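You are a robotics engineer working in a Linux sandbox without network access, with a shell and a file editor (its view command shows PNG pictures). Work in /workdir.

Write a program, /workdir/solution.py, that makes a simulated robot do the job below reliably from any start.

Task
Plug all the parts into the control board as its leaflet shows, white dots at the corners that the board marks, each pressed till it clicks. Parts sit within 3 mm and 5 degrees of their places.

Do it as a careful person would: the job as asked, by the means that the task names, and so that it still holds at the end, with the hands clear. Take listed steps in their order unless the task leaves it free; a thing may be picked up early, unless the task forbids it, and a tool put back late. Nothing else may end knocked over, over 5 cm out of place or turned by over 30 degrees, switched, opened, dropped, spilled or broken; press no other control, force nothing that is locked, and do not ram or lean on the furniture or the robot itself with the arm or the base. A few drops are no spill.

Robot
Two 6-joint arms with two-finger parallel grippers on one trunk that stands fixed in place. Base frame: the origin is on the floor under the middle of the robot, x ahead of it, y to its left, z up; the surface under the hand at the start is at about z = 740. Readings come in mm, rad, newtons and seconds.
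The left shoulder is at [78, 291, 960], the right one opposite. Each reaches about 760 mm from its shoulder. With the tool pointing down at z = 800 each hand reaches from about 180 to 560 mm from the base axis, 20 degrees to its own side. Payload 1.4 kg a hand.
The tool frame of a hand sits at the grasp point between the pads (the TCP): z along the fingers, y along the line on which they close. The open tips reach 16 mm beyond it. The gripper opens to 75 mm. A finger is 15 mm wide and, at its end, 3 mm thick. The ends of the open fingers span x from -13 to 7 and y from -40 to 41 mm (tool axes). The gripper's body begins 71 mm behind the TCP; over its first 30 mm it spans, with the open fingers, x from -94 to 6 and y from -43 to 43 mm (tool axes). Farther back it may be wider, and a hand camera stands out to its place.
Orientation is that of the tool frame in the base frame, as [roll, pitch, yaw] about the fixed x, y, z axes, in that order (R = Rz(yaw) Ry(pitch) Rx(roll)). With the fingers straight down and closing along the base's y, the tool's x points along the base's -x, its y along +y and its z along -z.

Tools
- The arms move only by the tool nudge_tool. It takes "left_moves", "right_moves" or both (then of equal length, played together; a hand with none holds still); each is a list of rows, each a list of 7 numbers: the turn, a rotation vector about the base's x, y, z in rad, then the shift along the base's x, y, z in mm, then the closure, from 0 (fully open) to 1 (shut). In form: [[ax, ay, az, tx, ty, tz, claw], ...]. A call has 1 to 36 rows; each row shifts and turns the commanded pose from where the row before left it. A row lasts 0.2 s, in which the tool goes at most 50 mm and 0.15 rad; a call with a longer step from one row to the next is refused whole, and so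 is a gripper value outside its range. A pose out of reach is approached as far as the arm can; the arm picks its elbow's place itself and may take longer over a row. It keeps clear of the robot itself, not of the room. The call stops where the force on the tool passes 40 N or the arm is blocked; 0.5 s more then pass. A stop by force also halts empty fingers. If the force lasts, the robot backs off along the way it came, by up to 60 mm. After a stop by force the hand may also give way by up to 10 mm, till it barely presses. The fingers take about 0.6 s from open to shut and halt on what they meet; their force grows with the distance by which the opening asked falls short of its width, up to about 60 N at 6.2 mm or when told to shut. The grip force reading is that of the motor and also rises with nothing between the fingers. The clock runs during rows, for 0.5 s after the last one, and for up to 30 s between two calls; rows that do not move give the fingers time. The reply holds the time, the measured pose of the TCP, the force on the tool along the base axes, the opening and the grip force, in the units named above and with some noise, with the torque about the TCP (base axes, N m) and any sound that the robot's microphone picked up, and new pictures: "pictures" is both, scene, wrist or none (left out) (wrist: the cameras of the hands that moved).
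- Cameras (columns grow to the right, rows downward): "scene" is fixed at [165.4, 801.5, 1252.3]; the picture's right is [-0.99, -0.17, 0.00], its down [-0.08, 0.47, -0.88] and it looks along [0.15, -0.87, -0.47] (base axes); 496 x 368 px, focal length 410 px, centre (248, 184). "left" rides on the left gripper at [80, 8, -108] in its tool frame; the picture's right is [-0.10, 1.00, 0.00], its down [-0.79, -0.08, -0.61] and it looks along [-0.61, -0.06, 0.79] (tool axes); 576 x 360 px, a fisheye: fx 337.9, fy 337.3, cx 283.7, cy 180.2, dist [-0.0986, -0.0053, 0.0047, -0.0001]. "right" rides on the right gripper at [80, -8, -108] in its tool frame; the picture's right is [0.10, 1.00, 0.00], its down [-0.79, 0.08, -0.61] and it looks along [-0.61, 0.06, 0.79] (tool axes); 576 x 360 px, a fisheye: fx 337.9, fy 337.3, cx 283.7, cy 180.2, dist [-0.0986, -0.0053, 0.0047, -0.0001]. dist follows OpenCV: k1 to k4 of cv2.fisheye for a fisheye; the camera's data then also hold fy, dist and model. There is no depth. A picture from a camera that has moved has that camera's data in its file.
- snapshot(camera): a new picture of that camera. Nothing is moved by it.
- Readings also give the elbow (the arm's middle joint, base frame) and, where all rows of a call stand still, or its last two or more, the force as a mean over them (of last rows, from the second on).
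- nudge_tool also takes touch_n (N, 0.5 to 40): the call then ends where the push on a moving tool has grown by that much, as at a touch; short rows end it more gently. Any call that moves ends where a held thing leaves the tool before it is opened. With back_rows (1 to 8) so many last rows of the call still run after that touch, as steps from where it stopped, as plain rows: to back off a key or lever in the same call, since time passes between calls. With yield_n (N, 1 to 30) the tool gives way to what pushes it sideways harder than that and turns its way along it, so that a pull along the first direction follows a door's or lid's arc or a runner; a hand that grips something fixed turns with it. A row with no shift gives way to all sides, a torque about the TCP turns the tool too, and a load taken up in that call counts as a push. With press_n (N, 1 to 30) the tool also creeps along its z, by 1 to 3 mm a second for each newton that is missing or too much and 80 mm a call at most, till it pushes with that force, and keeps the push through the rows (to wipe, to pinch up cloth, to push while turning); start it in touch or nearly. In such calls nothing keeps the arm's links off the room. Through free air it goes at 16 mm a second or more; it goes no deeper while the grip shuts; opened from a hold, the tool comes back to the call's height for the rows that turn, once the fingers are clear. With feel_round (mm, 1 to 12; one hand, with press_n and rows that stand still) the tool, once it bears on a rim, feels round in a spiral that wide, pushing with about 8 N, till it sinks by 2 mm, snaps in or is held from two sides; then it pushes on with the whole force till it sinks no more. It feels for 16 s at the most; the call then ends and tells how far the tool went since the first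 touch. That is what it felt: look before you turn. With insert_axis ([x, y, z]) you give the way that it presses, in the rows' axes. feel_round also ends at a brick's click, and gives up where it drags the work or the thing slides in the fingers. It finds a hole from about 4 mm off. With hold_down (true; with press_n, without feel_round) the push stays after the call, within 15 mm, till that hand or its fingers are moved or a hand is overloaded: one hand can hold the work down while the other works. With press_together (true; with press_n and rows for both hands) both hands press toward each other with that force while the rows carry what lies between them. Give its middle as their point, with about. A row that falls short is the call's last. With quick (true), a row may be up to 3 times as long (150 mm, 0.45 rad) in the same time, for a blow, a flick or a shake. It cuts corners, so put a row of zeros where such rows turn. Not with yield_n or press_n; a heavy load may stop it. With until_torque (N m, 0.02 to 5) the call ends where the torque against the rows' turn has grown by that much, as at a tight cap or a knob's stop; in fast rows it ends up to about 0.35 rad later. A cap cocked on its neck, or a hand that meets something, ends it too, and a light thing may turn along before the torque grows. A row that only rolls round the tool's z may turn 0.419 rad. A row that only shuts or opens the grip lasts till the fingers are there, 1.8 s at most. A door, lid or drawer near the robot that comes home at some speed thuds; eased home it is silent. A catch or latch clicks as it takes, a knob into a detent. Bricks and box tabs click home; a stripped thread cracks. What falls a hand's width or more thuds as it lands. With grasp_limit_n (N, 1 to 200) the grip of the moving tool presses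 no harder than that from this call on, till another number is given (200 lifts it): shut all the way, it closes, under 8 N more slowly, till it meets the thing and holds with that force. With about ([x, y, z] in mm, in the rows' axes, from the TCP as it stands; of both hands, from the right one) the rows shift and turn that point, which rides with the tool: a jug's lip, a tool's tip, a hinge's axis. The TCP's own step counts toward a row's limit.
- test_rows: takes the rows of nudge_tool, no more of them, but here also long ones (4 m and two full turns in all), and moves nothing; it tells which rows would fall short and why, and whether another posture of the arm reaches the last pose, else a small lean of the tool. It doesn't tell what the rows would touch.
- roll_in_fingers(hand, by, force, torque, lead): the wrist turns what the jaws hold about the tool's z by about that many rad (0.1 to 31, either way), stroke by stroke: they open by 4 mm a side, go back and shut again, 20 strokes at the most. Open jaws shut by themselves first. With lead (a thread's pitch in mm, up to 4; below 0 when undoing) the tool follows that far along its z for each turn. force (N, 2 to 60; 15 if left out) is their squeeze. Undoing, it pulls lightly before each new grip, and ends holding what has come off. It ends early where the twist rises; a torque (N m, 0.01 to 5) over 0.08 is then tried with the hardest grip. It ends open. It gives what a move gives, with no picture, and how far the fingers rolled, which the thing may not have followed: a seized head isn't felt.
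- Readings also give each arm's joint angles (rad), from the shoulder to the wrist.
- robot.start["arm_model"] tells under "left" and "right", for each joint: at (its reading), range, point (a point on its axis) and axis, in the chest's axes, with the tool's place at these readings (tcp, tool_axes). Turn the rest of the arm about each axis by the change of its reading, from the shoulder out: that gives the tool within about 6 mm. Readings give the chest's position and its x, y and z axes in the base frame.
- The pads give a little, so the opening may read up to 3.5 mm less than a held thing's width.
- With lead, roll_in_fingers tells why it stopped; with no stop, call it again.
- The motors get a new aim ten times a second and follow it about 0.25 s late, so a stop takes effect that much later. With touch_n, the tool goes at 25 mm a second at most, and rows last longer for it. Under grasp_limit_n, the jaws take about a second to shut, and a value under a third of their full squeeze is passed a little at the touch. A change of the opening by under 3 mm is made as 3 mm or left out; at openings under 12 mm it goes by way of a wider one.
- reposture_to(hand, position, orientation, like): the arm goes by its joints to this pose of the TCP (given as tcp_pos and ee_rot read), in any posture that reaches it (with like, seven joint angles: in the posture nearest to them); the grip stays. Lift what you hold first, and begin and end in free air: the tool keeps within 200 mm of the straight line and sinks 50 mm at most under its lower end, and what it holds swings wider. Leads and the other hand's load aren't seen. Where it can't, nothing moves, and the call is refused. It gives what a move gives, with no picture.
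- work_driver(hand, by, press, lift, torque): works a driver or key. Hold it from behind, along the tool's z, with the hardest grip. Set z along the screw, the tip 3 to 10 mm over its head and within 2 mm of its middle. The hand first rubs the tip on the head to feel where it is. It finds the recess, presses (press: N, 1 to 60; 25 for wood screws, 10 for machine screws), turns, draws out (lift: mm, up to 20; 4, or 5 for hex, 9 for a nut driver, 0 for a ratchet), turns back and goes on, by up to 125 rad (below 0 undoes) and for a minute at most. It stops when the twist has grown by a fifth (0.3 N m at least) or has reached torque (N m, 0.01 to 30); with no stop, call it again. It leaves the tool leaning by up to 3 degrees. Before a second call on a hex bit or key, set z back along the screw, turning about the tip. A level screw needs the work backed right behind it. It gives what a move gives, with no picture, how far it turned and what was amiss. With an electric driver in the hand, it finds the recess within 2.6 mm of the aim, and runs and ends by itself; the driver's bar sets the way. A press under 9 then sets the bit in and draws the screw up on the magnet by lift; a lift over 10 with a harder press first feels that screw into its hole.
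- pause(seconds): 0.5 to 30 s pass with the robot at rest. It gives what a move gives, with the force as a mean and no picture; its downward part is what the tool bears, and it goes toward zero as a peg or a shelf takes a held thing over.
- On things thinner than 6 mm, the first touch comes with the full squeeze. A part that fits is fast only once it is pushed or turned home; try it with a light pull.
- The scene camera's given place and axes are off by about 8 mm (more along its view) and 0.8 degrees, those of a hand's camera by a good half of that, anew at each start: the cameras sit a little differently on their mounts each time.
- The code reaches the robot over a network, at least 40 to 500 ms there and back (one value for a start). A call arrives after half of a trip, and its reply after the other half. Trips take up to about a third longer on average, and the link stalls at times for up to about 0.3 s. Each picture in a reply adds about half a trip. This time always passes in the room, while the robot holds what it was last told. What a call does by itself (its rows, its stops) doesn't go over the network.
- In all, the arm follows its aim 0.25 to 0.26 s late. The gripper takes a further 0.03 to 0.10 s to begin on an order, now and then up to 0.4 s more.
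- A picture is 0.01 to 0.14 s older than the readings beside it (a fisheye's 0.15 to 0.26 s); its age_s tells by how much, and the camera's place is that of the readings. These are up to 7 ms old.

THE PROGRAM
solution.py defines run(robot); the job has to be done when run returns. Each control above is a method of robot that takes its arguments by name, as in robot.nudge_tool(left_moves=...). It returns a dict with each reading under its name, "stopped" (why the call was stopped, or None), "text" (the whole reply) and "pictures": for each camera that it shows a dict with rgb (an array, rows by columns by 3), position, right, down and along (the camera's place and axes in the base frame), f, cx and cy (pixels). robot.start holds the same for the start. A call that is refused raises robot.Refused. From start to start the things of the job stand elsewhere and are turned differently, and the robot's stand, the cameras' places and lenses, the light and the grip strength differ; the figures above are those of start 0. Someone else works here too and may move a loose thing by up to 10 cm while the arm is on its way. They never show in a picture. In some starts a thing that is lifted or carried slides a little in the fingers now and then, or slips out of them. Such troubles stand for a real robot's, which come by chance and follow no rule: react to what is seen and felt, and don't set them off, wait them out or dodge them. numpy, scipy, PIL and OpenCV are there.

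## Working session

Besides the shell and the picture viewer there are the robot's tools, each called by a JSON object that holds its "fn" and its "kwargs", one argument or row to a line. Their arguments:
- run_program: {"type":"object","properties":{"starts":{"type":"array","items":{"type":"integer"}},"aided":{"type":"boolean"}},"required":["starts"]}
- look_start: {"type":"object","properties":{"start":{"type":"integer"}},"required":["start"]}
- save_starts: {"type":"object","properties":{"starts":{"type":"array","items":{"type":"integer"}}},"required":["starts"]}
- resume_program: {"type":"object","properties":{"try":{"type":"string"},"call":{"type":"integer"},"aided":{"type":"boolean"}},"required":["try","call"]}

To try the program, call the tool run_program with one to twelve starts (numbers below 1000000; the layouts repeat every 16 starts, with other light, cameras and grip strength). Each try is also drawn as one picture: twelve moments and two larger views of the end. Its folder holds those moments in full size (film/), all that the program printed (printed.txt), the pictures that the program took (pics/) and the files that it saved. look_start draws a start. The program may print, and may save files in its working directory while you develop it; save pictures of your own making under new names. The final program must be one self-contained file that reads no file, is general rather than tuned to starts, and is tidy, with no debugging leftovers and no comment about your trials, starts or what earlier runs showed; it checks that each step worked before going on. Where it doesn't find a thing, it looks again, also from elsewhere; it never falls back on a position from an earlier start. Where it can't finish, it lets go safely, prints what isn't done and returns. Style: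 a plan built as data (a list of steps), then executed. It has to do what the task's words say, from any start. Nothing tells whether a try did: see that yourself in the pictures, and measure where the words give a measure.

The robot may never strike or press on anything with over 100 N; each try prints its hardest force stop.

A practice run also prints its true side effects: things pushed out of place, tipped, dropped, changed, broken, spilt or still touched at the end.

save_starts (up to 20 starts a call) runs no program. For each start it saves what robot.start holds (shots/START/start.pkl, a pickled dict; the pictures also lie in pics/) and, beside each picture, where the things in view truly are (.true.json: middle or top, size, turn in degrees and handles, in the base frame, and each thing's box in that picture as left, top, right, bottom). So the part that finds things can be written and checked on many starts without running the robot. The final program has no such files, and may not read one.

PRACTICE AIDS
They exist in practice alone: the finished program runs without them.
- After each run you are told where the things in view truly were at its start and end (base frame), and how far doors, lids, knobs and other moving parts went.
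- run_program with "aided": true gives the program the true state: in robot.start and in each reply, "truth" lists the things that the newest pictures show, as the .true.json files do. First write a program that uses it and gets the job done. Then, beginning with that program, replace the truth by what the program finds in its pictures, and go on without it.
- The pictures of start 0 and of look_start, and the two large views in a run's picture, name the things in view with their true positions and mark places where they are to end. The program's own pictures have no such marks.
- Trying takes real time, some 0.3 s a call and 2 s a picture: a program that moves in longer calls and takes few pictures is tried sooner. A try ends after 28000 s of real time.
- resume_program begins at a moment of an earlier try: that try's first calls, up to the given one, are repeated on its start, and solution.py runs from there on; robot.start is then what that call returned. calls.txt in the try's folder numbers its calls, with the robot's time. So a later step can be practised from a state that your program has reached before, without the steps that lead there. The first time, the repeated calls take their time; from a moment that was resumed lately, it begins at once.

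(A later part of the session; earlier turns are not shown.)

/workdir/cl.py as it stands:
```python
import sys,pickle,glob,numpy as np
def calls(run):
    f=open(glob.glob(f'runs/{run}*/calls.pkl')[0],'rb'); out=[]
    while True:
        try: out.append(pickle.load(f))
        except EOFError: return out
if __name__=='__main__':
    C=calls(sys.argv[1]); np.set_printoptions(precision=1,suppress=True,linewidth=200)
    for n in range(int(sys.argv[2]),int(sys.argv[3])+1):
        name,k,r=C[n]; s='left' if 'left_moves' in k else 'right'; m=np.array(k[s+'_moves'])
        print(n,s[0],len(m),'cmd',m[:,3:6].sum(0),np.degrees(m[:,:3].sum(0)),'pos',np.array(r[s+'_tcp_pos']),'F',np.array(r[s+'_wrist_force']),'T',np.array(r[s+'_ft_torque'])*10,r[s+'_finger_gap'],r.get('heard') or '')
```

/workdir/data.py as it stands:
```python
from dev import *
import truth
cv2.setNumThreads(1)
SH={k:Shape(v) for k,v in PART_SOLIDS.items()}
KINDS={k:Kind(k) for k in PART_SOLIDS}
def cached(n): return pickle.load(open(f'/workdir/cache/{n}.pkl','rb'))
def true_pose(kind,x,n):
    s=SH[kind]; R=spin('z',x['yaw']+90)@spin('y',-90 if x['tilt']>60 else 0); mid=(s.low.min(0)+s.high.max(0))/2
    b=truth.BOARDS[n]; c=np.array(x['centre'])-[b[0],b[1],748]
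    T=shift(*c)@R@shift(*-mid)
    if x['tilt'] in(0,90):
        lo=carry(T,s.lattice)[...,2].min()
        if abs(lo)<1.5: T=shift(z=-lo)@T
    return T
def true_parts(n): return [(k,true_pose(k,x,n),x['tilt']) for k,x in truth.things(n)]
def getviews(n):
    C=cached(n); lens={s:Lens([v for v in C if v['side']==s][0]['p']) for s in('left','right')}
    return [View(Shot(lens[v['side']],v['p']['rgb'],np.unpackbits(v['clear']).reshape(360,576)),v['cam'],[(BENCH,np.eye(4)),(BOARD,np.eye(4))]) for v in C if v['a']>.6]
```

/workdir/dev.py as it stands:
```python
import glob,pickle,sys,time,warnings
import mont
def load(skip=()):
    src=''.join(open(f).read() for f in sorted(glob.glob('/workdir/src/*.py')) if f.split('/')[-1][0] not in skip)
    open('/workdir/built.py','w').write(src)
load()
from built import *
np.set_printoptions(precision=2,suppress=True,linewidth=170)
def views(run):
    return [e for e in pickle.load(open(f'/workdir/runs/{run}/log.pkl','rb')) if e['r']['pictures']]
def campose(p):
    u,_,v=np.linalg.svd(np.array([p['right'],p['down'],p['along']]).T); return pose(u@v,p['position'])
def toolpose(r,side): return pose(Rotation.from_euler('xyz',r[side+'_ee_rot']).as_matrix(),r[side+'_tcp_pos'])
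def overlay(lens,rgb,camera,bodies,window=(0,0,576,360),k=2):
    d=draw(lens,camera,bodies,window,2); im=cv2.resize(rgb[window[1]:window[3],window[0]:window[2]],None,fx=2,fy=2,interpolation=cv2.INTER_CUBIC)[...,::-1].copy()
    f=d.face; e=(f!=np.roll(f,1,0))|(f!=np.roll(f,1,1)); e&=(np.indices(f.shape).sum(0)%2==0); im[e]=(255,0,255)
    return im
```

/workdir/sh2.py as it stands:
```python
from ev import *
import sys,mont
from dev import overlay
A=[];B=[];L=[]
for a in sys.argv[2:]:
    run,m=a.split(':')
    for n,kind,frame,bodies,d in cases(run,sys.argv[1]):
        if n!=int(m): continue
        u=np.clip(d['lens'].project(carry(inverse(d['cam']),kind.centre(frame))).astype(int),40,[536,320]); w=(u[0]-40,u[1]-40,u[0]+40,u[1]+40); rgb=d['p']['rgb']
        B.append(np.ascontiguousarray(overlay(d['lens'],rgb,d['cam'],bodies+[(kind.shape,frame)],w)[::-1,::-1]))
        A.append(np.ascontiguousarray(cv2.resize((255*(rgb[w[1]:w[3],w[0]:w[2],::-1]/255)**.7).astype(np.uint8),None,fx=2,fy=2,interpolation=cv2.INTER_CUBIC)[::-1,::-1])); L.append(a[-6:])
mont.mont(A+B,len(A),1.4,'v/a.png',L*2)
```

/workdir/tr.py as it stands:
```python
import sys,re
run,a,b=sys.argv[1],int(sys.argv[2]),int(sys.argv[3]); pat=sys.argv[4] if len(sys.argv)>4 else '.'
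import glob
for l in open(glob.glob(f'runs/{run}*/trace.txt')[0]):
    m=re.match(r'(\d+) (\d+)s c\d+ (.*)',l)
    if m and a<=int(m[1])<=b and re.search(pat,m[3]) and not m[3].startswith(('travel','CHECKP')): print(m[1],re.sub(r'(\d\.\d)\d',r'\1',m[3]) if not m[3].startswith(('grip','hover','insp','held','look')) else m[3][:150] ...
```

```bash
cd /workdir; cat ev.py; python3 tr.py 032_start54 195 256 'SEARCH|inspect|found reg|PLAN|gone|TROUBLE|put|closed|DONE|hover|after|held|above' | cut -c1-120; python3 tr.py 032_start48 295 318 'inspect|PLAN|put|closed|held|grip' | cut -c1-150; python3 sh2.py inspect 032_start59:133 032_start59:138 032_start48:318 032_start48:326 032_start48:330 032_start54:278 032_start54:309
```

```text
from data import *
from show import loadkeep
from types import SimpleNamespace as NS
def shot_of(d,held=None):
    h=Hand.__new__(Hand); h.lens=d['lens']; h.mount=d['mount']; h.gap=d['gap']; h.side=d['side']; h.reply={'pictures':{d['side']:d['p']}}; h.load=None
    return h.shots()[0]
def cases(run,tag):
    for l in open(f'runs/{run}/trace.txt'):
        w=l.split()
        if w[3]=='inspect': name=' '.join(w[4:6]) if w[5] in('terminal','fuse') else w[4]
        if w[3]==tag:
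            d=loadkeep(run,f'{w[0]}_{tag}')
            c=[i for i,p in enumerate(d['parts']) if p[0]==name and p[1] is not None and not p[3]]
            held=[i for i in c if d['parts'][i][2] is not None]
            i=held[0] if held else min(c,key=lambda i:np.linalg.norm(d['lens'].project(carry(inverse(d['cam']),d['parts'][i][1][:3,3]))-(284,90 if tag=='inspect' else 180)))
            bodies=[(BENCH,np.eye(4)),(BOARD,d.get('board',np.eye(4)))]+[(SH[k],f) for j,(k,f,g,_) in enumerate(d['parts']) if f is not None and j!=i]
            yield int(w[0]),KINDS[name],d['tool']@d['parts'][i][2] if held else d['parts'][i][1],bodies,d
196 above [-1.3 0] [0.0 0.2 -0.1 -1.8 -0.4 11.5]
203 after [0.1 0.0 -0.0 -0.3 0.2 10.2]
206 above [0 1.3] [0.1 -0.2 0.0 0.8 1.6 12.1]
213 after [0.0 0.1 0.2 0.0 1.3 10.3]
219 above [0 -1.3] [-0.8 -0.4 0.5 -0.4 -1.6 10.7]
226 after [-0.6 -0.4 0.0 1.5 -1.0 10.0]
229 above [1.8 1.8] [0.3 0.4 0.1 0.8 1.3 10.0]
236 after [0.2 0.4 0.0 1.3 1.0 10.3]
240 above [-1.8 -1.8] [-0.0 0.2 -0.0 -1.6 -1.7 9.8]
247 after [0.0 -0.0 0.0 0.2 -1.1 7.3]
253 above [1.8 -1.8] [-0.4 -0.0 0.8 0.1 -0.0 11.3]
296 grip 0 [0.84 0.87 0.88] [169.94 181.22 175.30 169.94] 0.00 [0.00 -0.60 0.00 0.10 -0.00] [0.10 -3.80 -0.10 0.10 0.10] [0.10 -2.50 0.50 0.10 -0.40]
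309 inspect grey terminal 0.61 0.87 [0.66 1.46] True
309 PLAN grey terminal right False 6.8 y 50.0 -40.0 0 [13.4 0.0 21.3] [137.5 -120.2 7.5]
312 closed 29.2 30.4
312 held True 0.77 0.79 [0.02 0.09 -0.07 -0.58 -0.36 -0.08]
314 grip 0 [0.63 0.68 0.68] [109.07 102.32 101.64 118.56] 0.00 [-0.10 0.40 0.20 0.10 -0.10] [3.40 0.10 0.20 -0.10 -4.90] [2.30 0.50 0.30 -0.10 -3.70]
315 put [-0.3 0.2 -0.2 0.3 -0.2 3.0]
318 inspect grey terminal 0.43 0.75 [9.42 10.13] False
318 PLAN grey terminal right True 1.4 y -4.4 5.0 0 [1.5 0.0 27.1] [-141.8 -239.9 16.1]
```

View /workdir/v/a.png

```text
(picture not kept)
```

```bash
cd /workdir; cat src/e_find.py
```

```text
# ---------------------------------------------------------------- finding parts

def sphere(count):
    index = np.arange(count) + 0.5
    z, angle = 1 - 2 * index / count, index * np.pi * (3 - 5 ** 0.5)
    return np.stack([np.sqrt(1 - z * z) * np.cos(angle), np.sqrt(1 - z * z) * np.sin(angle), z], 1)


DIRECTIONS = sphere(240).astype(np.float32)
SLOPES = np.array([0, 0.55, 1.0])
RESTS = {"upright": np.eye(4), "back": spin("y", -90), "front": spin("y", 90), "left": spin("x", -90),
         "right": spin("x", 90), "head": spin("y", 180)}


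def surface(shape, spacing):
    """Spots on all faces of a shape: rows of place, normal, area and material."""
    spots = []
    for low, high, form, material in zip(shape.low, shape.high, shape.forms, shape.materials):
        half, counts = (high - low) / 2, np.maximum(((high - low) / spacing).round(), 1).astype(int)
        for axis, sign in itertools.product(range(3), (-1, 1)):
            ticks = [[sign] if k == axis else (np.arange(n) + 0.5) * 2 / n - 1 for k, n in enumerate(counts)]
            units = np.array(list(itertools.product(*ticks)))
            area = 4 * half.prod() / half[axis] / len(units)
            for unit in units if area > 1.5 else ():
                normal, radius = sign * np.eye(3)[axis], np.hypot(*unit[:2])
                if form and axis < 2:
                    unit = np.r_[unit[:2] / radius, unit[2]]
                    normal = unit * (1, 1, 0)
                if not form or axis < 2 or radius < 1:
                    spots.append([*(low + half * (1 + unit)), *normal, area / (radius ** 2 if form and axis < 2 else 1),
                                  material])
    return np.array(spots, np.float32)


class Kind:
    """One kind of part: its shape, spots on its surface, and from which directions each can be seen."""

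    def __init__(self, name):
        self.name, self.shape = name, Shape(PART_SOLIDS[name])
        self.turns = range(0, 360, 15) if name == "knob" else (0, 180) if name == "relay" or "fuse" in name else (0,)
        self.low, self.high = self.shape.low.min(0), self.shape.high.max(0)
        self.middle = (self.low + self.high) / 2
        spots = surface(self.shape, 2.6)
        eyes, rays = (spots[:, None, :3] + 100 * DIRECTIONS).T, -DIRECTIONS.T[..., None]
        first = np.min([(enter_cylinder if form else enter_box)(eyes, rays, low, high)[0]
                        for low, high, form in zip(self.shape.low, self.shape.high, self.shape.forms)], 0)
        facing = DIRECTIONS @ spots[:, 3:6].T > 0
        open_to = (first > 99.95) & facing
        used = open_to.sum(0) > 15
        self.open_to = (open_to | ~facing & (open_to.sum(0) > 90))[:, used]
        self.points, self.normals, self.areas = spots[used, :3], spots[used, 3:6], spots[used, 6]
        self.materials, self.spot_material = np.unique(spots[used, 7].astype(int), return_inverse=True)
        corners = np.r_[self.shape.lattice[[not form for form in self.shape.forms]].reshape(-1, 3), self.points]
        self.corners = corners[ConvexHull(corners).vertices]
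        self.rests = np.array([self.resting(spin("z", yaw) @ rest, 0, 0, 0) for face, rest in RESTS.items()
                               if len(self.turns) == 1 or face not in ("front", "right") for yaw in range(0, 360, 20)
                               if face not in ("upright", "head") or yaw < 360 / len(self.turns)])

    def centre(self, frame):
        return frame[..., :3, :3] @ self.middle + frame[..., :3, 3]

    def resting(self, attitude, x, y, ground):
        """The pose with that attitude whose middle is over (x, y) and which touches the ground."""
        lowest = carry(attitude, self.corners)[:, 2].min()
        return shift(*(x, y) - carry(attitude, self.middle)[:2], ground - lowest) @ attitude


def ground_height(x, y):
    on_mat = (MAT[0][0] < x) & (x < MAT[0][1]) & (MAT[1][0] < y) & (y < MAT[1][1])
    return np.where((np.abs(x) < 70) & (np.abs(y) < 110), BOARD_TOP, np.where(on_mat, 0, TABLE))


def tone(colours):
    return np.log(np.maximum(colours, 0) + np.float32(14))


def oddness(difference, hue=0.2, darker=0.35, lighter=0.35):
    """From 0 to 1, how unlike two tones are, if light and shade may differ by about so much."""
    red, green, blue = np.moveaxis(difference, -1, 0)
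    light = (red + green + blue) / 3
    cost = (red * red + green * green + blue * blue - 3 * light * light) / hue ** 2
    cost += (light / np.where(light < 0, np.float32(darker), np.float32(lighter))) ** 2
    return cost / (cost + 3)


class View:
    """A picture from a known pose, with what in it differs from the bodies known to be there."""

    def __init__(self, shot, camera, bodies):
        self.shot, self.camera = shot, camera
        drawing = draw(shot.lens, camera, bodies, shot.whole, 1)
        image, model, trust = paint(shot, drawing, shot.whole, 1, 0.5, 24)
        plain = np.select([drawing.material == MATERIALS.index(name) for name in ("mat", "pcb", "table")],
                          [1, 0.2, 0.02]).astype(np.float32)[drawing.face] * (trust > 0.5)
        seen, drawn = (layer * plain[..., None] for layer in (image, nominal_colours(drawing)[drawing.face]))
        gain = np.divide(*(blur(layer, 24) + 0.02 * layer.mean((0, 1)) + 1e-4 for layer in (seen, drawn)))
        seen = tone(image / gain)
        on_mat = blur(np.float32(drawing.material == MATERIALS.index("mat"))[drawing.face], 1.5)
        odd = oddness(seen - tone(model / gain), 0.15 - 0.09 * on_mat, 0.35, 0.25 - 0.15 * on_mat)
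        small = cv2.resize((image / gain).clip(0, 255).astype(np.uint8), None, fx=0.25, fy=0.25)
        clutter = oddness(seen - tone(cv2.resize(cv2.medianBlur(small, 21), shot.lens.size).astype(np.float32)), 0.15)
        odd = np.select([drawing.face == 0, (drawing.material == MATERIALS.index("table"))[drawing.face]],
                        [np.maximum(clutter, 0.35), np.minimum(odd, clutter + 0.15)], odd)
        depth = cv2.dilate(drawing.depth, np.ones((3, 3)))
        self.layers = np.dstack([seen, odd, shot.clear, depth]).astype(np.float16)

    def pixels(self, points):
        return self.shot.lens.project(carry(inverse(self.camera), points)).astype(np.float32)

    def sample(self, points):
        """Tone, oddness, clearness and known depth where the points appear."""
        size = self.shot.lens.size
        pixels = self.pixels(points)
        low = np.clip(pixels.min((0, 1)).astype(int) - 1, 0, size - 2)
        high = np.clip(pixels.max((0, 1)).astype(int) + 2, low + 2, size)
        layers = self.layers[low[1]:high[1], low[0]:high[0]].astype(np.float32)
        seen, rest = (cv2.remap(np.ascontiguousarray(part), pixels - low.astype(np.float32), None, cv2.INTER_LINEAR)
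                      for part in (layers[..., :3], layers[..., 3:]))
        return seen, *cv2.split(rest)

    def worth(self, place):
        """How much this view can tell about a part at the place."""
        _, _, clear, depth = self.sample(place + 14 * DIRECTIONS[None, ::8])
        distance = np.linalg.norm(place - self.camera[:3, 3])
        return (clear * (depth > distance - 40)).mean() ** 3 * (200 / distance) ** 2


def evidence(kind, seen, odd, clear):
    """How much better than the known bodies each material of a part, in shade to lit, explains each pixel."""
    colours = tone(lit(*np.meshgrid(kind.materials, SLOPES, indexing="ij"))).reshape(-1, 3)
    return np.stack([(odd - oddness(seen - colour)) * clear for colour in colours])


class Patch:
    """The evidence for a part round a place, as a camera turned to it would see it."""

    HALF = 45

    def __init__(self, kind, view, place):
        self.kind, self.eye = kind, view.camera[:3, 3]
        self.distance = np.linalg.norm(place - self.eye)
        along = (place - self.eye) / self.distance
        right = np.cross(view.camera[:3, 1], along)
        right /= np.linalg.norm(right)
        axes = np.stack([right, np.cross(along, right), along], 1)
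        self.inward = inverse(pose(axes, self.eye))
        ticks = np.arange(-self.HALF, self.HALF + 1)
        seen, odd, clear, depth = view.sample(place + np.stack(np.meshgrid(ticks, ticks), -1) @ axes[:, :2].T)
        layers = np.array([cv2.resize(layer, None, fx=2, fy=2)
                           for layer in (*evidence(kind, seen, odd, clear), clear, depth)])
        self.evidence, self.clear, self.depth = layers[:-2].ravel(), layers[-2].ravel(), layers[-1].ravel()

    def rate(self, frames):
        """For a stack of poses: the evidence over the part's outline, and the area in view, in square mm."""
        kind, width = self.kind, 4 * self.HALF + 2
        views = (self.inward @ frames).astype(np.float32)
        x, y, z = np.moveaxis(views[:, :3, :3] @ kind.points.T + views[:, :3, 3:], 1, 0)
        zoom = np.float32(2 * self.distance) / z
        column, row = (np.clip(k * zoom + width // 2, 0, width - 1).astype(np.int32) for k in (x, y))
        cells = row * width + column
        toward = np.einsum("nij,ni->nj", frames[:, :3, :3], self.eye - kind.centre(frames))
        toward = (toward / np.linalg.norm(toward, axis=1, keepdims=True)).astype(np.float32)
        areas = np.maximum(toward @ kind.normals.T, 0) * kind.areas * kind.open_to[(toward @ DIRECTIONS.T).argmax(1)]
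        areas *= (z < self.depth[cells] + 2) * zoom * zoom / 4
        upward = frames[:, 2, :3].astype(np.float32) @ kind.normals.T
        layer = kind.spot_material * len(SLOPES) + (upward > 0.28) + (upward > 0.78)
        return (self.evidence[layer * width * width + cells] * areas).sum(1), (self.clear[cells] * areas).sum(1)


Match = namedtuple("Match", "score quality frame")


class Matcher:
    """Rates poses of one kind of part near one place, by the views that show the place best."""

    def __init__(self, kind, views, place, count=3):
        self.kind = kind
        worths = np.array([view.worth(place) for view in views])
        best = [k for k in np.argsort(-worths)[:count] if worths[k] > 0.15 * worths.max() > 0.005]
        self.views, self.best = [views[k] for k in best], worths.max()
        self.patches = [Patch(kind, view, place) for view in self.views]
        self.weights = np.sqrt(worths[best]) / np.sqrt(worths[best]).sum()
        self.random = np.random.default_rng(0)

    def rate(self, frames):
        rates = sum(weight * np.array(patch.rate(frames)) for weight, patch in zip(self.weights, self.patches))
        return rates[0], rates[0] / (rates[1] + 20)

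    def improve(self, frame, spread, rounds=5, count=70):
        """Closes in on the best pose within about so many degrees round and mm along each axis."""
        spread = np.array(spread) * np.repeat([DEG, 1], 3)
        for _ in range(rounds):
            twists = self.random.normal(size=(count, 6)) * spread
            centred = frame @ shift(*self.kind.middle)
            frames = np.tile(centred, (count, 1, 1))
            frames[:, :3, :3] = Rotation.from_rotvec(twists[:, :3]).as_matrix() @ centred[:3, :3]
            frames[:, :3, 3] += twists[:, 3:]
            elite = twists[np.argsort(-self.rate(frames @ shift(*-self.kind.middle))[0])[:count // 7]]
            frame = moved(centred, elite.mean(0)) @ shift(*-self.kind.middle)
            spread = 0.5 * spread + 0.55 * elite.std(0)
        return Match(*np.ravel(self.rate(frame[None])), frame)

    def slide(self, frame, ways):
        """The best pose that a part reaches by a mix of the twists, each taken up to once in either sense."""
        for spread in (1, 0.4):
            twists = self.random.uniform(-spread, spread, (300, len(ways))) @ ways
            frames = np.array([moved(frame @ shift(*self.kind.middle), twist) for twist in twists]) @ shift(*-self.kind.middle)
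            frame = frames[self.rate(frames)[0].argmax()]
        return frame

    def glance(self, x, y):
        """The best score near (x, y) of the part resting on any of its faces, and the poses that come close."""
        grounds = [shift(x, y, ground_height(x, y))]
        ring = np.array([(1, 0), (-1, 0), (0, 1), (0, -1)])
        heights = ground_height(*((x, y) + 17 * ring).T)
        if np.ptp(heights) > 0:
            fall = heights @ ring / np.linalg.norm(heights @ ring)
            grounds.append(shift(x, y, heights.min() + 4) @ pose(turn(np.r_[fall[1], -fall[0], 0] * 22 * DEG))
                           @ shift(*4 * fall))
        frames = np.concatenate([ground @ self.kind.rests for ground in grounds])
        tries = np.array([shift(*step) @ frames for step in ((0, 0), (5, 0), (-5, 0), (0, 5), (0, -5))])
        scores = np.array([self.rate(row)[0] for row in tries])
        return scores.max(), [tries[scores[:, k].argmax(), k] for k in np.argsort(-scores.max(0))[:10]]

    def explore(self, starts):
        kind = self.kind
        rough = distinct(kind, [self.improve(frame, (1, 1, 7, 2.5, 2.5, 0.5), 2, 35) for frame in starts])
        return distinct(kind, [self.improve(match.frame, (7, 7, 4, 1.5, 1.5, 1.5)) for match in rough[:3]])

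    def decide(self, matches, bodies, known=None):
        """The pose whose drawing fits best, among the matches and the other ways up of the best one.

        Where the views hardly tell them apart, one like the known pose wins.
        """
        kind = self.kind
        centred = matches[0].frame @ shift(*kind.middle)
        rivals = [self.improve(centred @ pose(way) @ shift(*-kind.middle), (6, 6, 4, 1.5, 1.5, 1.5), 3, 42)
                  for way in Rotation.create_group("O").as_matrix()]
        rivals = distinct(kind, matches + rivals)
        frames = [match.frame for k, match in enumerate(rivals[:14])
                  if k < 2 or match.score > 0.6 * rivals[0].score and (k < 5 or usual(match.frame))]
        frames += [] if known is None else [known]
        for keep, rounds in ((3, 2), (1, 4)):
            frames = [refine(kind, frame, self.views, bodies, doubt(8, 3), rounds) for frame in frames]
            flaws = blemishes(kind, frames, self.views, bodies) - [
                12 * usual(frame) + 15 * (known is not None and mismatch(kind, frame, known)[1] < 30) for frame in frames]
            frames = [frames[k] for k in np.argsort(flaws)[:keep] if flaws[k] < flaws.min() + 70]
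        return Match(*np.ravel(self.rate(frames[0][None])), frames[0])


def usual(frame):
    """Loose parts mostly stand or lie on their backs."""
    return max(frame[2, 0], frame[2, 2]) > 0.75


def distinct(kind, matches):
    matches = sorted(matches, key=lambda match: -match.score)
    return [match for k, match in enumerate(matches)
            if all(mismatch(kind, match.frame, better.frame)[1] > 25 for better in matches[:k])]


def skewed(kind, frame, degrees, axis=(0, 0, 1)):
    """A part's pose turned about an axis through its middle."""
    return moved(frame @ shift(*kind.middle), np.r_[np.multiply(axis, degrees * DEG), 0, 0, 0]) @ shift(*-kind.middle)


def mismatch(kind, a, b):
    """Distance and angle between two poses of a part, not counting turns that leave it looking the same."""
    between, angles = b[:3, :3].T @ a[:3, :3], np.array(kind.turns) * DEG
    trace = ((between[0, 0] + between[1, 1]) * np.cos(angles) + (between[0, 1] - between[1, 0]) * np.sin(angles)).max()
    return np.linalg.norm(kind.centre(a) - kind.centre(b)), np.arccos(min((trace + between[2, 2] - 1) / 2, 1)) / DEG


def likely_places(views):
    """The places on the bench where something of a part's size stands out."""
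    x, y = np.mgrid[-216:204:4, -324:332:4]
    floor = np.stack([x, y, ground_height(x, y) + 9], -1)
    heat, total = 0, 0.05
    for view in views:
        _, odd, clear, depth = view.sample(floor)
        distance = np.linalg.norm(floor - view.camera[:3, 3], axis=-1)
        weight = clear * (depth > distance - 30) * np.where(depth < 2000, 1, 0.3) * (200 / distance) ** 3
        heat, total = heat + odd * weight, total + weight
    heat = blur(np.float32(heat / total), 1.7)
    heat -= cv2.morphologyEx(heat, cv2.MORPH_OPEN, np.ones((13, 13)))
    clutter = (x > 190) | (x < -208) | (y < -312) | (y > np.where(x < 105, 316, 326)) | (x > 172) & (np.abs(y) < 180)
    heat[clutter] = 0
    peaks = (heat == cv2.dilate(heat, np.ones((7, 7)))) & (heat > 0.13)
    places = floor[peaks].astype(float)
    for place, peak in list(zip(places, heat[peaks])) * 3:
        weight = (heat - peak / 2).clip(0, peak / 4) * (np.hypot(x - place[0], y - place[1]) < 19)
        place[:] = np.tensordot(weight, floor) / weight.sum()
    return places


def find_parts(kinds, views, bodies, taken):
    """A match for each of the kinds, which may repeat, or None where nothing fits away from the taken places."""
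    different = list(dict.fromkeys(kinds))
    places = [place for place in likely_places(views) if max(view.worth(place) for view in views) > 0.05
              and all(np.linalg.norm((place - other)[:2]) > 14 for other in taken)]
    glances = [[Matcher(kind, views, place, 2).glance(*place[:2]) for place in places] for kind in different]
    scores = np.array([[glance[0] * 1.15 + 70 for glance in row] + [0] * len(kinds) for row in glances])
    rows, found = [different.index(kind) for kind in kinds], {}
    while True:
        pairs = list(zip(rows, linear_sum_assignment(scores[rows], maximize=True)[1]))
        chosen = [pair for pair in pairs if scores[pair] > 0]
        fresh = [pair for pair in chosen if pair not in found]
        for row, column in fresh:
            found[row, column] = Matcher(different[row], views, places[column]).explore(glances[row][column][1])
            scores[row, column] = found[row, column][0].score - 20
        centres = {pair: different[pair[0]].centre(found[pair][0].frame) for pair in chosen}
        doubles = [a for a, b in itertools.combinations(sorted(chosen, key=scores.item), 2)
                   if np.linalg.norm(centres[a] - centres[b]) < 13]
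        if doubles and not fresh:
            scores[doubles[0]] = -1
        elif not fresh:
            return [Matcher(kind, views, centres[pair]).decide(found[pair], bodies) if pair in chosen else None
                    for kind, pair in zip(kinds, pairs)]


def window_round(view, points):
    pixels, size = view.pixels(points), view.shot.lens.size
    low = np.clip(pixels.min(0).astype(int) - 9, 0, size - 20)
    return *low, *np.clip(pixels.max(0).astype(int) + 10, low + 20, size)


def refine(kind, frame, views, bodies, spread, rounds=5):
    """Moves a part's pose till its edges fit the views. spread is the pose's, about the part's middle."""
    guess = centred = frame @ shift(*kind.middle)
    prior = np.linalg.inv(spread)
    for _ in range(rounds):
        information, gradient = prior, prior @ twist_between(centred, guess)
        for view in views:
            window = window_round(view, carry(frame, kind.corners))
            scale = 2 if max(np.subtract(window[2:], window[:2])) < 90 else 1
            more = pull(view.shot, view.camera, bodies + [(kind.shape, frame)], [len(bodies)], centred[:3, 3],
                        window, scale, 0.6 * scale, 12 * scale)
            information, gradient = information + more[0][0], gradient + more[1][0]
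        centred = moved(centred, 1.3 * np.linalg.solve(information, gradient))
        frame = centred @ shift(*-kind.middle)
    return frame


def agreement(kind, frame, view, bodies):
    """How well the edges in a view bear out a part's pose, from 0 to 1."""
    return pull(view.shot, view.camera, bodies + [(kind.shape, frame)], [len(bodies)], frame[:3, 3],
                window_round(view, carry(frame, kind.corners)), 2, 1.2, 24)[2]


def missing_dot(drawing, body, image, clear):
    """From 0 to 1, how plainly the picture lacks the white dot that the drawing shows on a body."""
    dot = ((drawing.body == body) & (drawing.material == MATERIALS.index("white")))[drawing.face] & (clear > 0.99)
    if dot.sum() < 40:
        return 0.0
    near, between, far = (cv2.dilate(np.uint8(dot), np.ones((size, size))) > 0 for size in (3, 7, 11))
    shown, seen = (np.percentile(white[near], 80) - np.median(white[far & ~between])
                   for white in tone(np.min([blur(nominal_colours(drawing)[drawing.face], 2), image], -1)))
    return np.interp(shown, (0.15, 0.35), (0, 1)) * np.interp(seen, (0.03, 0.15), (1, 0))


def blemishes(kind, frames, views, bodies):
    """For rival poses of a part, the area in square mm that the views leave unexplained; a missing dot adds to it."""
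    points = np.concatenate([carry(frame, kind.corners) for frame in frames])
    areas = np.zeros(len(frames))
    for view in views:
        window = window_round(view, points)
        zoom = np.linalg.norm(points.mean(0) - view.camera[:3, 3]) / view.shot.lens.focus[0] / 2
        for k, frame in enumerate(frames):
            drawing = draw(view.shot.lens, view.camera, bodies + [(kind.shape, frame)], window, 2)
            image, model, _ = paint(view.shot, drawing, window, 2, 1.0, 40)
            odd, clear = oddness(tone(image) - tone(model), 0.2, 0.16, 0.16), view.shot.patch(window, 2)[1]
            areas[k] += ((odd * clear).sum() * zoom ** 2 + 50 * missing_dot(drawing, len(bodies), image, clear)) / len(views)
    return areas


def settled(kind, frame, camera, before):
    """One view leaves a part's distance open: moves it along the line of sight to the height it likely has."""
    centre = kind.centre(frame)
    if mismatch(kind, frame, before)[1] < 25 and laid_flat(kind, before) is None:
        drop = centre[2] - kind.centre(before)[2]
    else:
        drop = carry(frame, kind.corners)[:, 2].min() - ground_height(*centre[:2])
    sight = centre - camera[:3, 3]
    return shift(*-sight / sight[2] * drop) @ frame if abs(drop) < 7 else frame


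def laid_flat(kind, frame):
    """The pose near this one in which the part rests on a face on level ground, or None if there is none."""
    rest = max(RESTS.values(), key=lambda rest: rest[2, :3] @ frame[2, :3])
    turned = frame[:3, :3] @ rest[:3, :3].T
    x, y, _ = kind.centre(frame)
    flat = kind.resting(spin("z", np.arctan2(turned[1, 0] - turned[0, 1], turned[0, 0] + turned[1, 1]) / DEG) @ rest,
                        x, y, ground_height(x, y))
    distance, angle = mismatch(kind, flat, frame)
    return flat if distance < 3 and angle < 12 else None
```

```bash
cd /workdir; python3 tr.py 032_start54 160 200 'SEARCH|inspect|PLAN|TROUBLE|put|closed|DONE|hover|after|held|above|grip|pressed|leaned' | cut -c1-130; cat ins.py | head -30; for s in 59 48 58; do python3 ins.py 032_start$s | cut -c1-170 | awk 'length>0' | head -24; done
```

```text
161 grip 0 [0.61 0.60 0.63] [166.60 168.18 166.27 239.77] 0.00 [0.30 -0.40 0.10 0.00 0.00] [5.40 -0.30 0.10 1.20 0.00] [4.90 -0.80
163 above [0 0] [0.7 0.2 0.1 0.8 0.2 13.7]
165 leaned [0.4 0.4 0.1 -0.8 -0.4 9.9]
167 pressed 14 8.7 False [-0.6 -0.9 13.7]
169 pressed 21 7.5 False [-0.6 -0.4 19.6]
170 after [0.7 0.3 0.0 -0.2 -0.6 10.8]
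172 grip 0 [0.73 0.74 0.74] [160.45 157.68 155.56 241.86] 0.00 [0.20 -0.60 0.10 0.00 0.00] [5.30 -0.60 0.10 1.10 0.10] [4.20 -1.20
174 above [0 0] [0.2 -0.0 0.1 0.5 0.5 11.2]
176 leaned [0.3 -0.5 0.1 3.1 1.6 9.7]
178 pressed 14 8.4 False [-1.4 -1.0 12.5]
180 pressed 21 7.1 False [-0.8 -0.9 19.3]
181 after [0.4 -0.4 -0.0 3.7 0.8 10.4]
183 grip 0 [0.73 0.75 0.77] [156.54 151.04 149.75 243.36] 0.00 [0.20 -0.40 0.00 0.10 0.00] [3.00 -0.40 0.00 0.80 -0.00] [2.20 -0.7
185 above [1.3 0] [0.0 0.1 0.1 0.9 0.2 9.9]
187 leaned [-0.0 0.1 0.1 0.3 0.1 9.3]
189 pressed 14 7.9 False [0.4 0.2 13.3]
191 pressed 21 6.7 False [0.2 0.6 19.5]
192 after [0.0 0.0 0.2 0.4 0.5 10.5]
194 grip 0 [0.72 0.78 0.79] [155.71 138.74 139.20 240.40] 0.00 [0.40 -0.40 0.00 0.10 0.10] [3.90 -0.30 0.00 1.00 -0.00] [2.80 -0.5
196 above [-1.3 0] [0.0 0.2 -0.1 -1.8 -0.4 11.5]
198 leaned [0.1 0.0 -0.0 -1.0 0.1 9.2]
200 pressed 14 8.1 False [0.8 0.6 13.3]
import sys,re,glob
for run in sys.argv[1:]:
  for f in sorted(glob.glob(f'runs/{run}*/trace.txt')):
    line='';stop=0
    for l in open(f):
        w=l.replace('[',' ').replace(']',' ').split()
        if len(w)<4: continue
        t=w[3]
        if t=='PLAN': name=w[4][:3]+(w[5][0] if w[5] in('fuse','terminal') else ' '); k=1 if w[5] in('fuse','terminal') else 0; pitch=float(w[10+k])
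        if t=='STOPPED': stop=1
        if t=='above': line=f'{f[9:17]} {w[0]:>3} {name} p{pitch:3.0f} a({float(w[9]):4.1f},{float(w[10]):4.1f},{float(w[11]):4.1f})'
        if t=='leaned': line+=f' l({float(w[7]):4.1f},{float(w[8]):4.1f},{float(w[9]):4.1f})'
        if t=='pressed': line+=f' {float(w[5]):.1f}'+'s'*stop+'!'*(w[6]=='True'); stop=0
        if t=='after': print(line,f'-> {float(w[9]):.1f}')
start59/  52 pro  p 10 a( 0.0, 0.3,10.3) l(-1.3, 0.3, 1.0) -1.3 -3.6! -> 0.2
start59/  82 dri  p-40 a( 0.4, 0.2,12.3) l( 0.7, 1.2, 2.9) -0.2 -3.9! -> 3.3
start59/ 123 dri  p 55 a( 0.5, 0.5,12.4) l(-1.0,-1.0,-0.6) -3.9 -1.0s! -> 0.2
start59/ 215 reg  p 30 a( 2.8, 0.4,11.2) l( 0.1, 0.7, 5.4) 0.6 -6.5! -> -0.5
start59/ 236 rec  p 40 a(-0.9,-0.5,11.5) l( 0.1,-1.0, 1.5) -3.5 -0.2s! -> 0.6
start59/ 266 rel  p-10 a( 1.2,-0.2,11.5) l(-0.0, 0.4, 5.0) 1.8 -4.6! -> -0.1
start59/ 293 rel  p 50 a(-0.2,-0.4,11.7) l(-0.7,-0.3, 5.7) 5.1s 3.1s -0.9s! -> 0.4
start59/ 327 gret p 30 a(-0.4, 0.7,12.7) l( 1.2, 1.8, 7.0) 4.4 2.2 -> 8.3
start59/ 338 gret p 30 a(-0.5, 0.6, 9.9) l(-1.6,-0.1, 3.9) -1.8 -6.3! -> 0.6
start59/ 429 orat p 55 a(-0.5,-0.6,10.3) l(-1.4,-0.6, 3.4) 1.7s -0.5s! -> 1.3
start59/ 463 gret p-25 a( 1.1,-0.2,10.6) l(-0.8, 0.5, 0.3) -2.7 -6.2! -> 0.2
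start59/ 496 gret p-25 a( 0.4, 0.9,11.8) l(-1.2, 2.5, 0.1) -2.9 -5.0 -8.0 -0.3s -0.4s -> 1.1
start59/ 515 gret p-25 a(-1.2,-0.1, 9.1) l( 0.3, 5.3, 1.6) -2.2 -4.2 -7.4 -0.2s -0.0s -> 1.7
start59/ 544 gret p-25 a(-0.1, 0.8,12.2) l(-0.7, 2.0, 2.2) -0.3 -3.2 -5.8 1.3s 1.5s -> 3.8
start59/ 562 gret p-25 a( 0.8,-0.7,14.4) l(-0.7,-0.5,-3.6) -6.9 -9.3 -12.0 -4.2s -4.5s -> -2.8
start59/ 591 gret p-25 a(-0.4, 0.6, 8.0) l(-0.3, 0.5,-4.2) -7.7 -10.3 -13.2 -5.7s -5.2s -> -1.6
start59/ 610 gret p-25 a( 0.4,-0.8, 9.7) l( 0.2, 1.1, 0.6) -2.3 -4.3 -7.6 -0.5s -0.7s -> 5.0
start59/ 628 gret p-25 a( 0.9, 0.0,10.9) l(-1.1,-0.0,-3.5) -8.6 -10.7 -14.3 -6.6s -5.5s -> -3.3
start59/ 659 gret p-25 a(-0.7, 1.6,11.8) l(-1.0, 2.4,-0.4) -3.2 -6.8 -8.5 -1.0s -0.8s -> 0.6
start59/ 678 gret p-25 a(-0.9, 0.8, 9.5) l(-0.5, 1.3,-5.4) -9.6 -11.5 -14.7 -7.2s -7.1s -> -4.7
start59/ 724 gret p 30 a( 0.8, 0.3,11.6) l(-1.2, 0.6, 4.4) -2.1 -5.1! -> 0.7
start59/ 742 redf p 60 a( 0.6,-0.3,10.1) l( 1.1, 0.4, 6.5) 5.5s 2.7s -1.6s! -> 0.7
start59/ 776 oraf p 50 a(-1.0,-0.6,11.0) l(-0.5,-1.0, 6.1) 5.3s 2.7s -0.7s! -> 0.4
start59/ 814 gref p-15 a( 0.4,-0.4,11.8) l(-0.3, 0.4, 5.9) 3.0 -3.8! -> 0.2
start48/  32 pro  p 20 a(-0.3,-0.1,12.9) l(-1.1, 0.1, 3.1) -0.8 -2.5 -5.5 -10.5 -10.8 -> 1.1
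start48/  48 pro  p 20 a(-0.3, 0.8,12.5) l(-0.8, 0.4, 2.7) -0.6 -2.5 -5.3 -9.1 -10.2 -> 1.8
start48/  79 pro  p 45 a(-0.5,-0.7,10.3) l( 0.1, 1.1, 5.6) 2.5 -5.7! -> 0.0
start48/ 114 dri  p-40 a( 1.1, 0.9,10.9) l( 0.5, 1.9, 2.3) -0.9 -3.2! -> 1.1
start48/ 155 dri  p 35 a( 1.3, 0.7,11.6) l(-1.2, 1.0, 7.5) 6.1 4.2 -> 8.1
start48/ 168 dri  p 35 a(-0.2,-0.3,10.9) l(-0.4,-0.8, 3.3) -0.9 -3.1! -> 0.2
start48/ 186 reg  p 10 a( 0.0, 0.7,10.5) l( 0.1,-0.3, 6.0) 2.9 -1.9! -> 0.4
start48/ 217 rec  p -0 a(-0.6,-0.4,12.5) l( 0.2, 1.9, 4.9) -1.4 -4.8! -> 0.2
start48/ 260 rel  p -0 a(-0.4, 1.3, 8.6) l( 1.3, 0.7, 5.6) 3.9 -2.0! -> -0.4
start48/ 299 rel  p 15 a( 0.6, 0.1,11.0) l( 0.6, 0.6, 5.9) 0.6 -5.8! -> 0.1
start48/ 380 gret p 25 a(-0.2,-0.7,11.3) l( 1.7,-1.5, 7.5) 6.1 4.1 -> 8.2
start48/ 393 gret p 25 a(-1.2, 0.5, 9.2) l(-0.8, 0.8, 0.9) -0.7 -3.0! -> 0.3
start48/ 423 orat p 15 a( 0.4,-0.0,11.5) l(-0.1,-0.2, 0.2) -2.7 -5.9! -> -0.1
start48/ 459 gret p -0 a( 0.9,-0.2,10.0) l( 0.5,-0.2, 4.8) -1.2! -> 0.1
start48/ 497 gret p  5 a(-0.8, 0.7,11.7) l(-1.1,-0.7, 0.7) -0.6 -2.1! -> -0.2
start48/ 545 redf p 55 a( 1.0, 0.5,11.4) l( 0.1, 0.7, 6.0) 1.8 -4.2! -> -0.3
start48/ 581 oraf p 55 a( 0.7,-0.3,12.3) l( 0.4, 1.2, 6.0) 3.6 -2.5! -> 0.2
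start48/ 625 gref p 55 a( 0.3, 0.1,11.0) l( 1.2, 0.8, 6.2) 3.5 -2.6! -> -0.0
start48/ 644 kno  p-35 a(-0.4, 0.4,15.0) l(-2.0,-1.2, 4.0) -2.4 -4.4! -> -0.6
start58/ 110 pro  p  0 a(-0.5, 0.6,11.1) l( 0.5,-1.2, 5.4) -0.6 -2.7! -> 1.0
start58/ 151 dri  p 35 a(-0.8,-0.5,11.7) l(-1.2,-0.0, 5.2) -2.6 -0.1s! -> 0.7
start58/ 190 dri  p 35 a(-0.2,-0.3,10.6) l( 0.1, 0.2, 0.4) -2.5 -0.4s! -> 0.4
start58/ 208 reg  p-35 a(-0.3, 0.9, 8.7) l( 0.1,-0.2, 4.7) -0.2 -6.4! -> -0.6
start58/ 224 rec  p-25 a( 0.0, 1.0,11.3) l(-0.4,-1.2, 2.2) -1.7 -4.9! -> 0.8
start58/ 257 rel  p 40 a(-0.3,-0.5, 8.5) l(-0.2, 0.1, 6.8) 3.8s -0.5s! -> 0.2
start58/ 288 rel  p 50 a(-0.4,-0.5,11.6) l(-0.4, 0.0, 6.2) 4.8s -1.2s! -> 0.1
start58/ 329 gret p 30 a( 0.5,-0.6,11.8) l( 1.4, 0.0, 7.3) 4.8 7.6s -> 8.6
start58/ 340 gret p 30 a(-0.0,-0.8, 9.2) l( 0.2,-0.0, 8.2) 8.9s 8.6s -> 9.8
start58/ 350 gret p 30 a( 0.6, 0.9, 9.7) l(-0.4, 0.9, 7.5) 8.4s 8.1s -> 9.4
start58/ 363 gret p 30 a(-1.8, 0.5,11.4) l(-4.1,-0.6, 4.7) 3.1s 2.5s 2.4s 1.2s 1.9s -> 3.5
start58/ 379 gret p 30 a( 0.6, 1.1,11.2) l(-0.2, 0.2, 7.5) 8.4s 7.8s -> 9.4
start58/ 389 gret p 30 a(-0.4,-1.1,10.9) l(-3.1,-1.5, 4.3) 2.8s 2.5s 2.0s 1.0s 0.9s -> 3.4
start58/ 417 gret p 30 a(-0.6,-0.8, 9.8) l(-1.6,-1.0, 0.7) -1.9 -0.5s! -> 0.9
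start58/ 452 orat p 35 a(-0.2,-0.7, 8.1) l(-0.9,-0.8, 0.8) -2.6 0.1s! -> 1.4
start58/ 491 gret p 50 a( 0.2,-0.1,12.8) l(-1.3, 0.9, 1.4) 0.8s -0.5s! -> 0.3
start58/ 531 gret p 40 a( 0.3,-0.2, 8.5) l(-0.3,-0.6, 2.4) 1.2s -0.3s! -> 0.9
start58/ 558 redf p 60 a( 0.7, 0.6,12.8) l(-0.2, 2.1, 5.5) 4.1s -0.3s! -> 0.5
start58/ 578 oraf p 55 a(-0.7,-0.6, 9.4) l(-1.1, 2.1, 5.1) 4.2s 2.7s -1.7s! -> 0.1
start58/ 610 gref p 55 a(-0.1, 0.3,10.8) l(-0.7, 1.4, 5.6) 4.9s 3.0s -0.6s! -> 0.9
start58/ 629 kno  p -0 a(-0.5, 0.2,12.5) l(-0.8, 1.7, 6.4) -0.4 -2.9! -> 0.3
```

```bash
cd /workdir; python3 tr.py 032_start59 476 530 'inspect|PLAN|TROUBLE|put|closed|hover|held|grip|pulled' | cut -c1-150; python3 tr.py 032_start48 21 66 'inspect|PLAN|TROUBLE|put|closed|hover|held|grip|pulled' | cut -c1-150;  python3 tr.py 032_start54 150 162 'inspect|PLAN|TROUBLE|put|closed|hover|held|grip|pulled' | cut -c1-150; python3 tr.py 032_start58 320 365 'inspect|PLAN|TROUBLE|put|closed|hover|held|grip|pulled' | cut -c1-150; python3 sh2.py grip 032_start59:494 032_start59:513 032_start59:542 032_start48:30 032_start48:46 032_start54:161 032_start58:327 032_start58:361
```

```text
479 closed 14.2 15.2
479 held True 0.86 0.86 [0.03 -0.05 0.03 -0.04 -0.06 -0.01]
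481 grip 0 [0.80 0.81 0.81] [55.02 53.01 53.27 78.00] 0.00 [-0.10 0.10 -0.00 0.10 -0.00] [2.20 3.80 -0.30 0.30 -2.80] [1.60 3.10 -0.30 0.40 -1.70]
482 put [0.0 0.0 -0.2 2.0 0.3 0.1]
488 inspect green terminal 0.50 0.74 [2.16 2.48] True
488 PLAN green terminal left True 1.7 x -25.0 -25.0 0 [2.9 2.6 27.6] [-122.0 0.1 11.2]
489 hover 0.49 0.76 [-0.00 0.00 0.12 0.00 -0.10 -0.00]
492 closed 13.9 15.1
492 held True 0.70 0.69 [-0.00 0.02 0.20 0.52 0.26 -0.01]
494 grip 2 [0.57 0.65 0.65] [141.66 131.91 133.29 165.33] 0.00 [-0.30 -0.00 0.00 0.10 0.00] [-5.00 -0.00 0.00 -0.60 0.10] [-6.00 0.10 0.00 0.00 -6.30]
510 pulled [0.5 -0.0 0.2 -1.9 1.9 16.3]
511 grip 0 [0.72 0.69 0.69] [188.65 163.12 159.40 208.32] 0.00 [0.10 -0.00 0.00 -0.10 -0.00] [-8.80 -0.10 0.00 -2.90 3.80] [-8.00 -0.20 0.00 -3.80 8.0
529 pulled [2.3 -0.2 -0.1 2.1 4.2 22.7]
529 TROUBLE the part did not click home
21 inspect processor 0.43 0.79 [1.25 1.47] True
21 PLAN processor right True 3.3 x 20.0 20.0 0 [0.0 -3.1 26.8] [127.1 -70.6 9.4]
22 hover 0.47 0.86 [0.00 -0.01 0.09 -0.01 -0.17 0.01]
28 closed 17.6 19.0
28 held True 0.82 0.85 [-0.04 -0.18 -0.07 0.33 0.28 0.01]
30 grip 0 [0.80 0.81 0.81] [278.09 277.57 279.26 413.04] 0.00 [0.00 -0.40 0.10 -0.10 -0.10] [0.20 -0.40 0.00 0.20 -0.40] [0.60 -0.60 -0.00 1.10 -1.00]
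46 pulled [0.6 -0.1 0.1 1.8 1.9 23.8]
47 grip 0 [0.79 0.80 0.81] [289.12 288.96 290.08 419.07] 0.00 [0.10 -0.30 0.10 0.00 0.00] [0.20 -0.30 0.00 0.30 -0.30] [0.70 -0.50 0.00 1.20 -0.90]
62 pulled [0.0 -0.5 0.5 -0.8 1.9 22.5]
62 TROUBLE the part did not click home
64 grip 0 [0.87 0.87 0.46] [275.43 275.70 466.03 422.23] 0.00 [-0.00 -0.20 0.00 0.10 0.00] [0.30 -0.70 0.70 0.50 -0.50] [-11.30 21.20 -0.70 -0.00 -10.
65 put [-0.3 0.1 0.0 -3.1 0.1 -0.5]
154 inspect regulator 0.26 0.75 [1.55 5.13] False
154 PLAN regulator right True 3.2 x 16.3 20.0 0 [0.0 -5.0 27.8] [-191.0 275.6 5.3]
155 hover 0.10 0.69 [0.04 -0.16 0.34 -0.60 -0.73 0.60]
159 closed 18.9 22.0
159 held True 0.53 0.78 [0.09 -0.12 0.36 -0.81 1.09 0.03]
161 grip 0 [0.61 0.60 0.63] [166.60 168.18 166.27 239.77] 0.00 [0.30 -0.40 0.10 0.00 0.00] [5.40 -0.30 0.10 1.20 0.00] [4.90 -0.80 0.10 2.30 -0.90]
321 hover 0.62 0.80 [-0.01 -0.00 -1.83 0.21 -0.71 -0.02]
324 closed 29.5 30.4
324 held True 0.73 0.71 [-0.11 -0.06 -0.06 0.37 -0.18 -0.01]
326 grip 0 [0.76 0.80 0.77] [190.21 180.63 170.77 208.61] 0.00 [0.90 0.30 0.20 -0.00 0.20] [0.80 5.90 1.20 0.00 0.20] [1.00 29.10 -5.20 0.10 3.50]
337 pulled [0.8 -0.2 -0.0 2.9 -0.3 28.6]
338 grip 1 [0.72 0.82 0.77] [234.39 148.52 168.51 208.66] 0.00 [-0.30 0.40 0.10 -0.00 -0.10] [-0.30 13.80 -0.10 -0.10 0.80] [-0.50 21.40 -5.00 0.00 3.
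348 pulled [0.1 -0.6 -1.1 1.4 -1.4 29.8]
349 grip 0 [0.80 0.81 0.77] [271.97 271.44 275.40 360.53] 0.00 [-0.20 0.10 0.10 -0.20 0.10] [-0.10 -2.20 0.90 -0.10 -0.00] [-0.20 -1.10 -0.50 -0.30 0.
358 pulled [0.4 0.1 -0.4 1.0 1.6 31.4]
359 grip 0 [0.78 0.80 0.76] [273.22 272.80 278.40 384.28] 0.00 [-0.20 -0.00 0.10 -0.10 0.00] [-0.10 -2.40 0.70 0.00 -0.00] [-0.20 -2.90 -0.70 -0.20 0.
```

```bash
cd /workdir; sed -i 's/u\[0\]-40,u\[1\]-40,u\[0\]+40,u\[1\]+40/u[0]-H,u[1]-H,u[0]+H,u[1]+H/; s/astype(int),40,\[536,320\])/astype(int),H,[576-H,360-H])/; s/^A=\[\]/import os; H=int(os.environ.get("H",40))\nA=[]/; s/len(A),1.4,/len(A),56\/H,/' sh2.py; H=60 python3 sh2.py grip 032_start59:494 032_start59:511 032_start48:30 032_start48:47 032_start54:161 032_start58:326 032_start58:359; python3 cl.py 032_start48 30 46 | cut -c1-200
```

```text
30 r 14 cmd [-181.9   31.1  -24.5] [-6.1 -1.5 63.4] pos [362.4   4.5 821.7] F [ 0.5 -1.5  0.6] T [-0.4  0.6 -0.5] 17.6 
31 r 6 cmd [ 7.6  7.8 -5.7] [ 0.6 -0.7 -1.3] pos [364.5   6.3 811.3] F [-1.9 -1.8  0.3] T [-0.6  0.2  0. ] 17.6 
32 r 4 cmd [-2.9 -2.2  6.1] [0.6 0.1 1.4] pos [364.    7.4 812.4] F [0.9 0.1 0.9] T [-0.3  0.   0. ] 17.6 
33 r 6 cmd [  0.7  -1.  -18.7] [-1.1  0.6 -0.7] pos [364.1   7.6 802.3] F [-1.5 -1.5  1.3] T [-0.3  0.1  0. ] 17.6 
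34 r 4 cmd [-8.5 -9.7 -4.9] [-2.2  1.1 -0.2] pos [363.4   7.8 802.3] F [0.2 1.4 1.6] T [-0.2  0.4 -0.2] 17.6 Traceback (most recent call last):
  File "/workdir/cl.py", line 11, in <module>
    print(n,s[0],len(m),'cmd',m[:,3:6].sum(0),np.degrees(m[:,:3].sum(0)),'pos',np.array(r[s+'_tcp_pos']),'F',np.array(r[s+'_wrist_force']),'T',np.array(r[s+'_ft_torque'])*10,r[s+'_finger_gap'],r.get('heard') or '')
                                                                                        ~^^^^^^^^^^^^^^
KeyError: 'right_tcp_pos'
```

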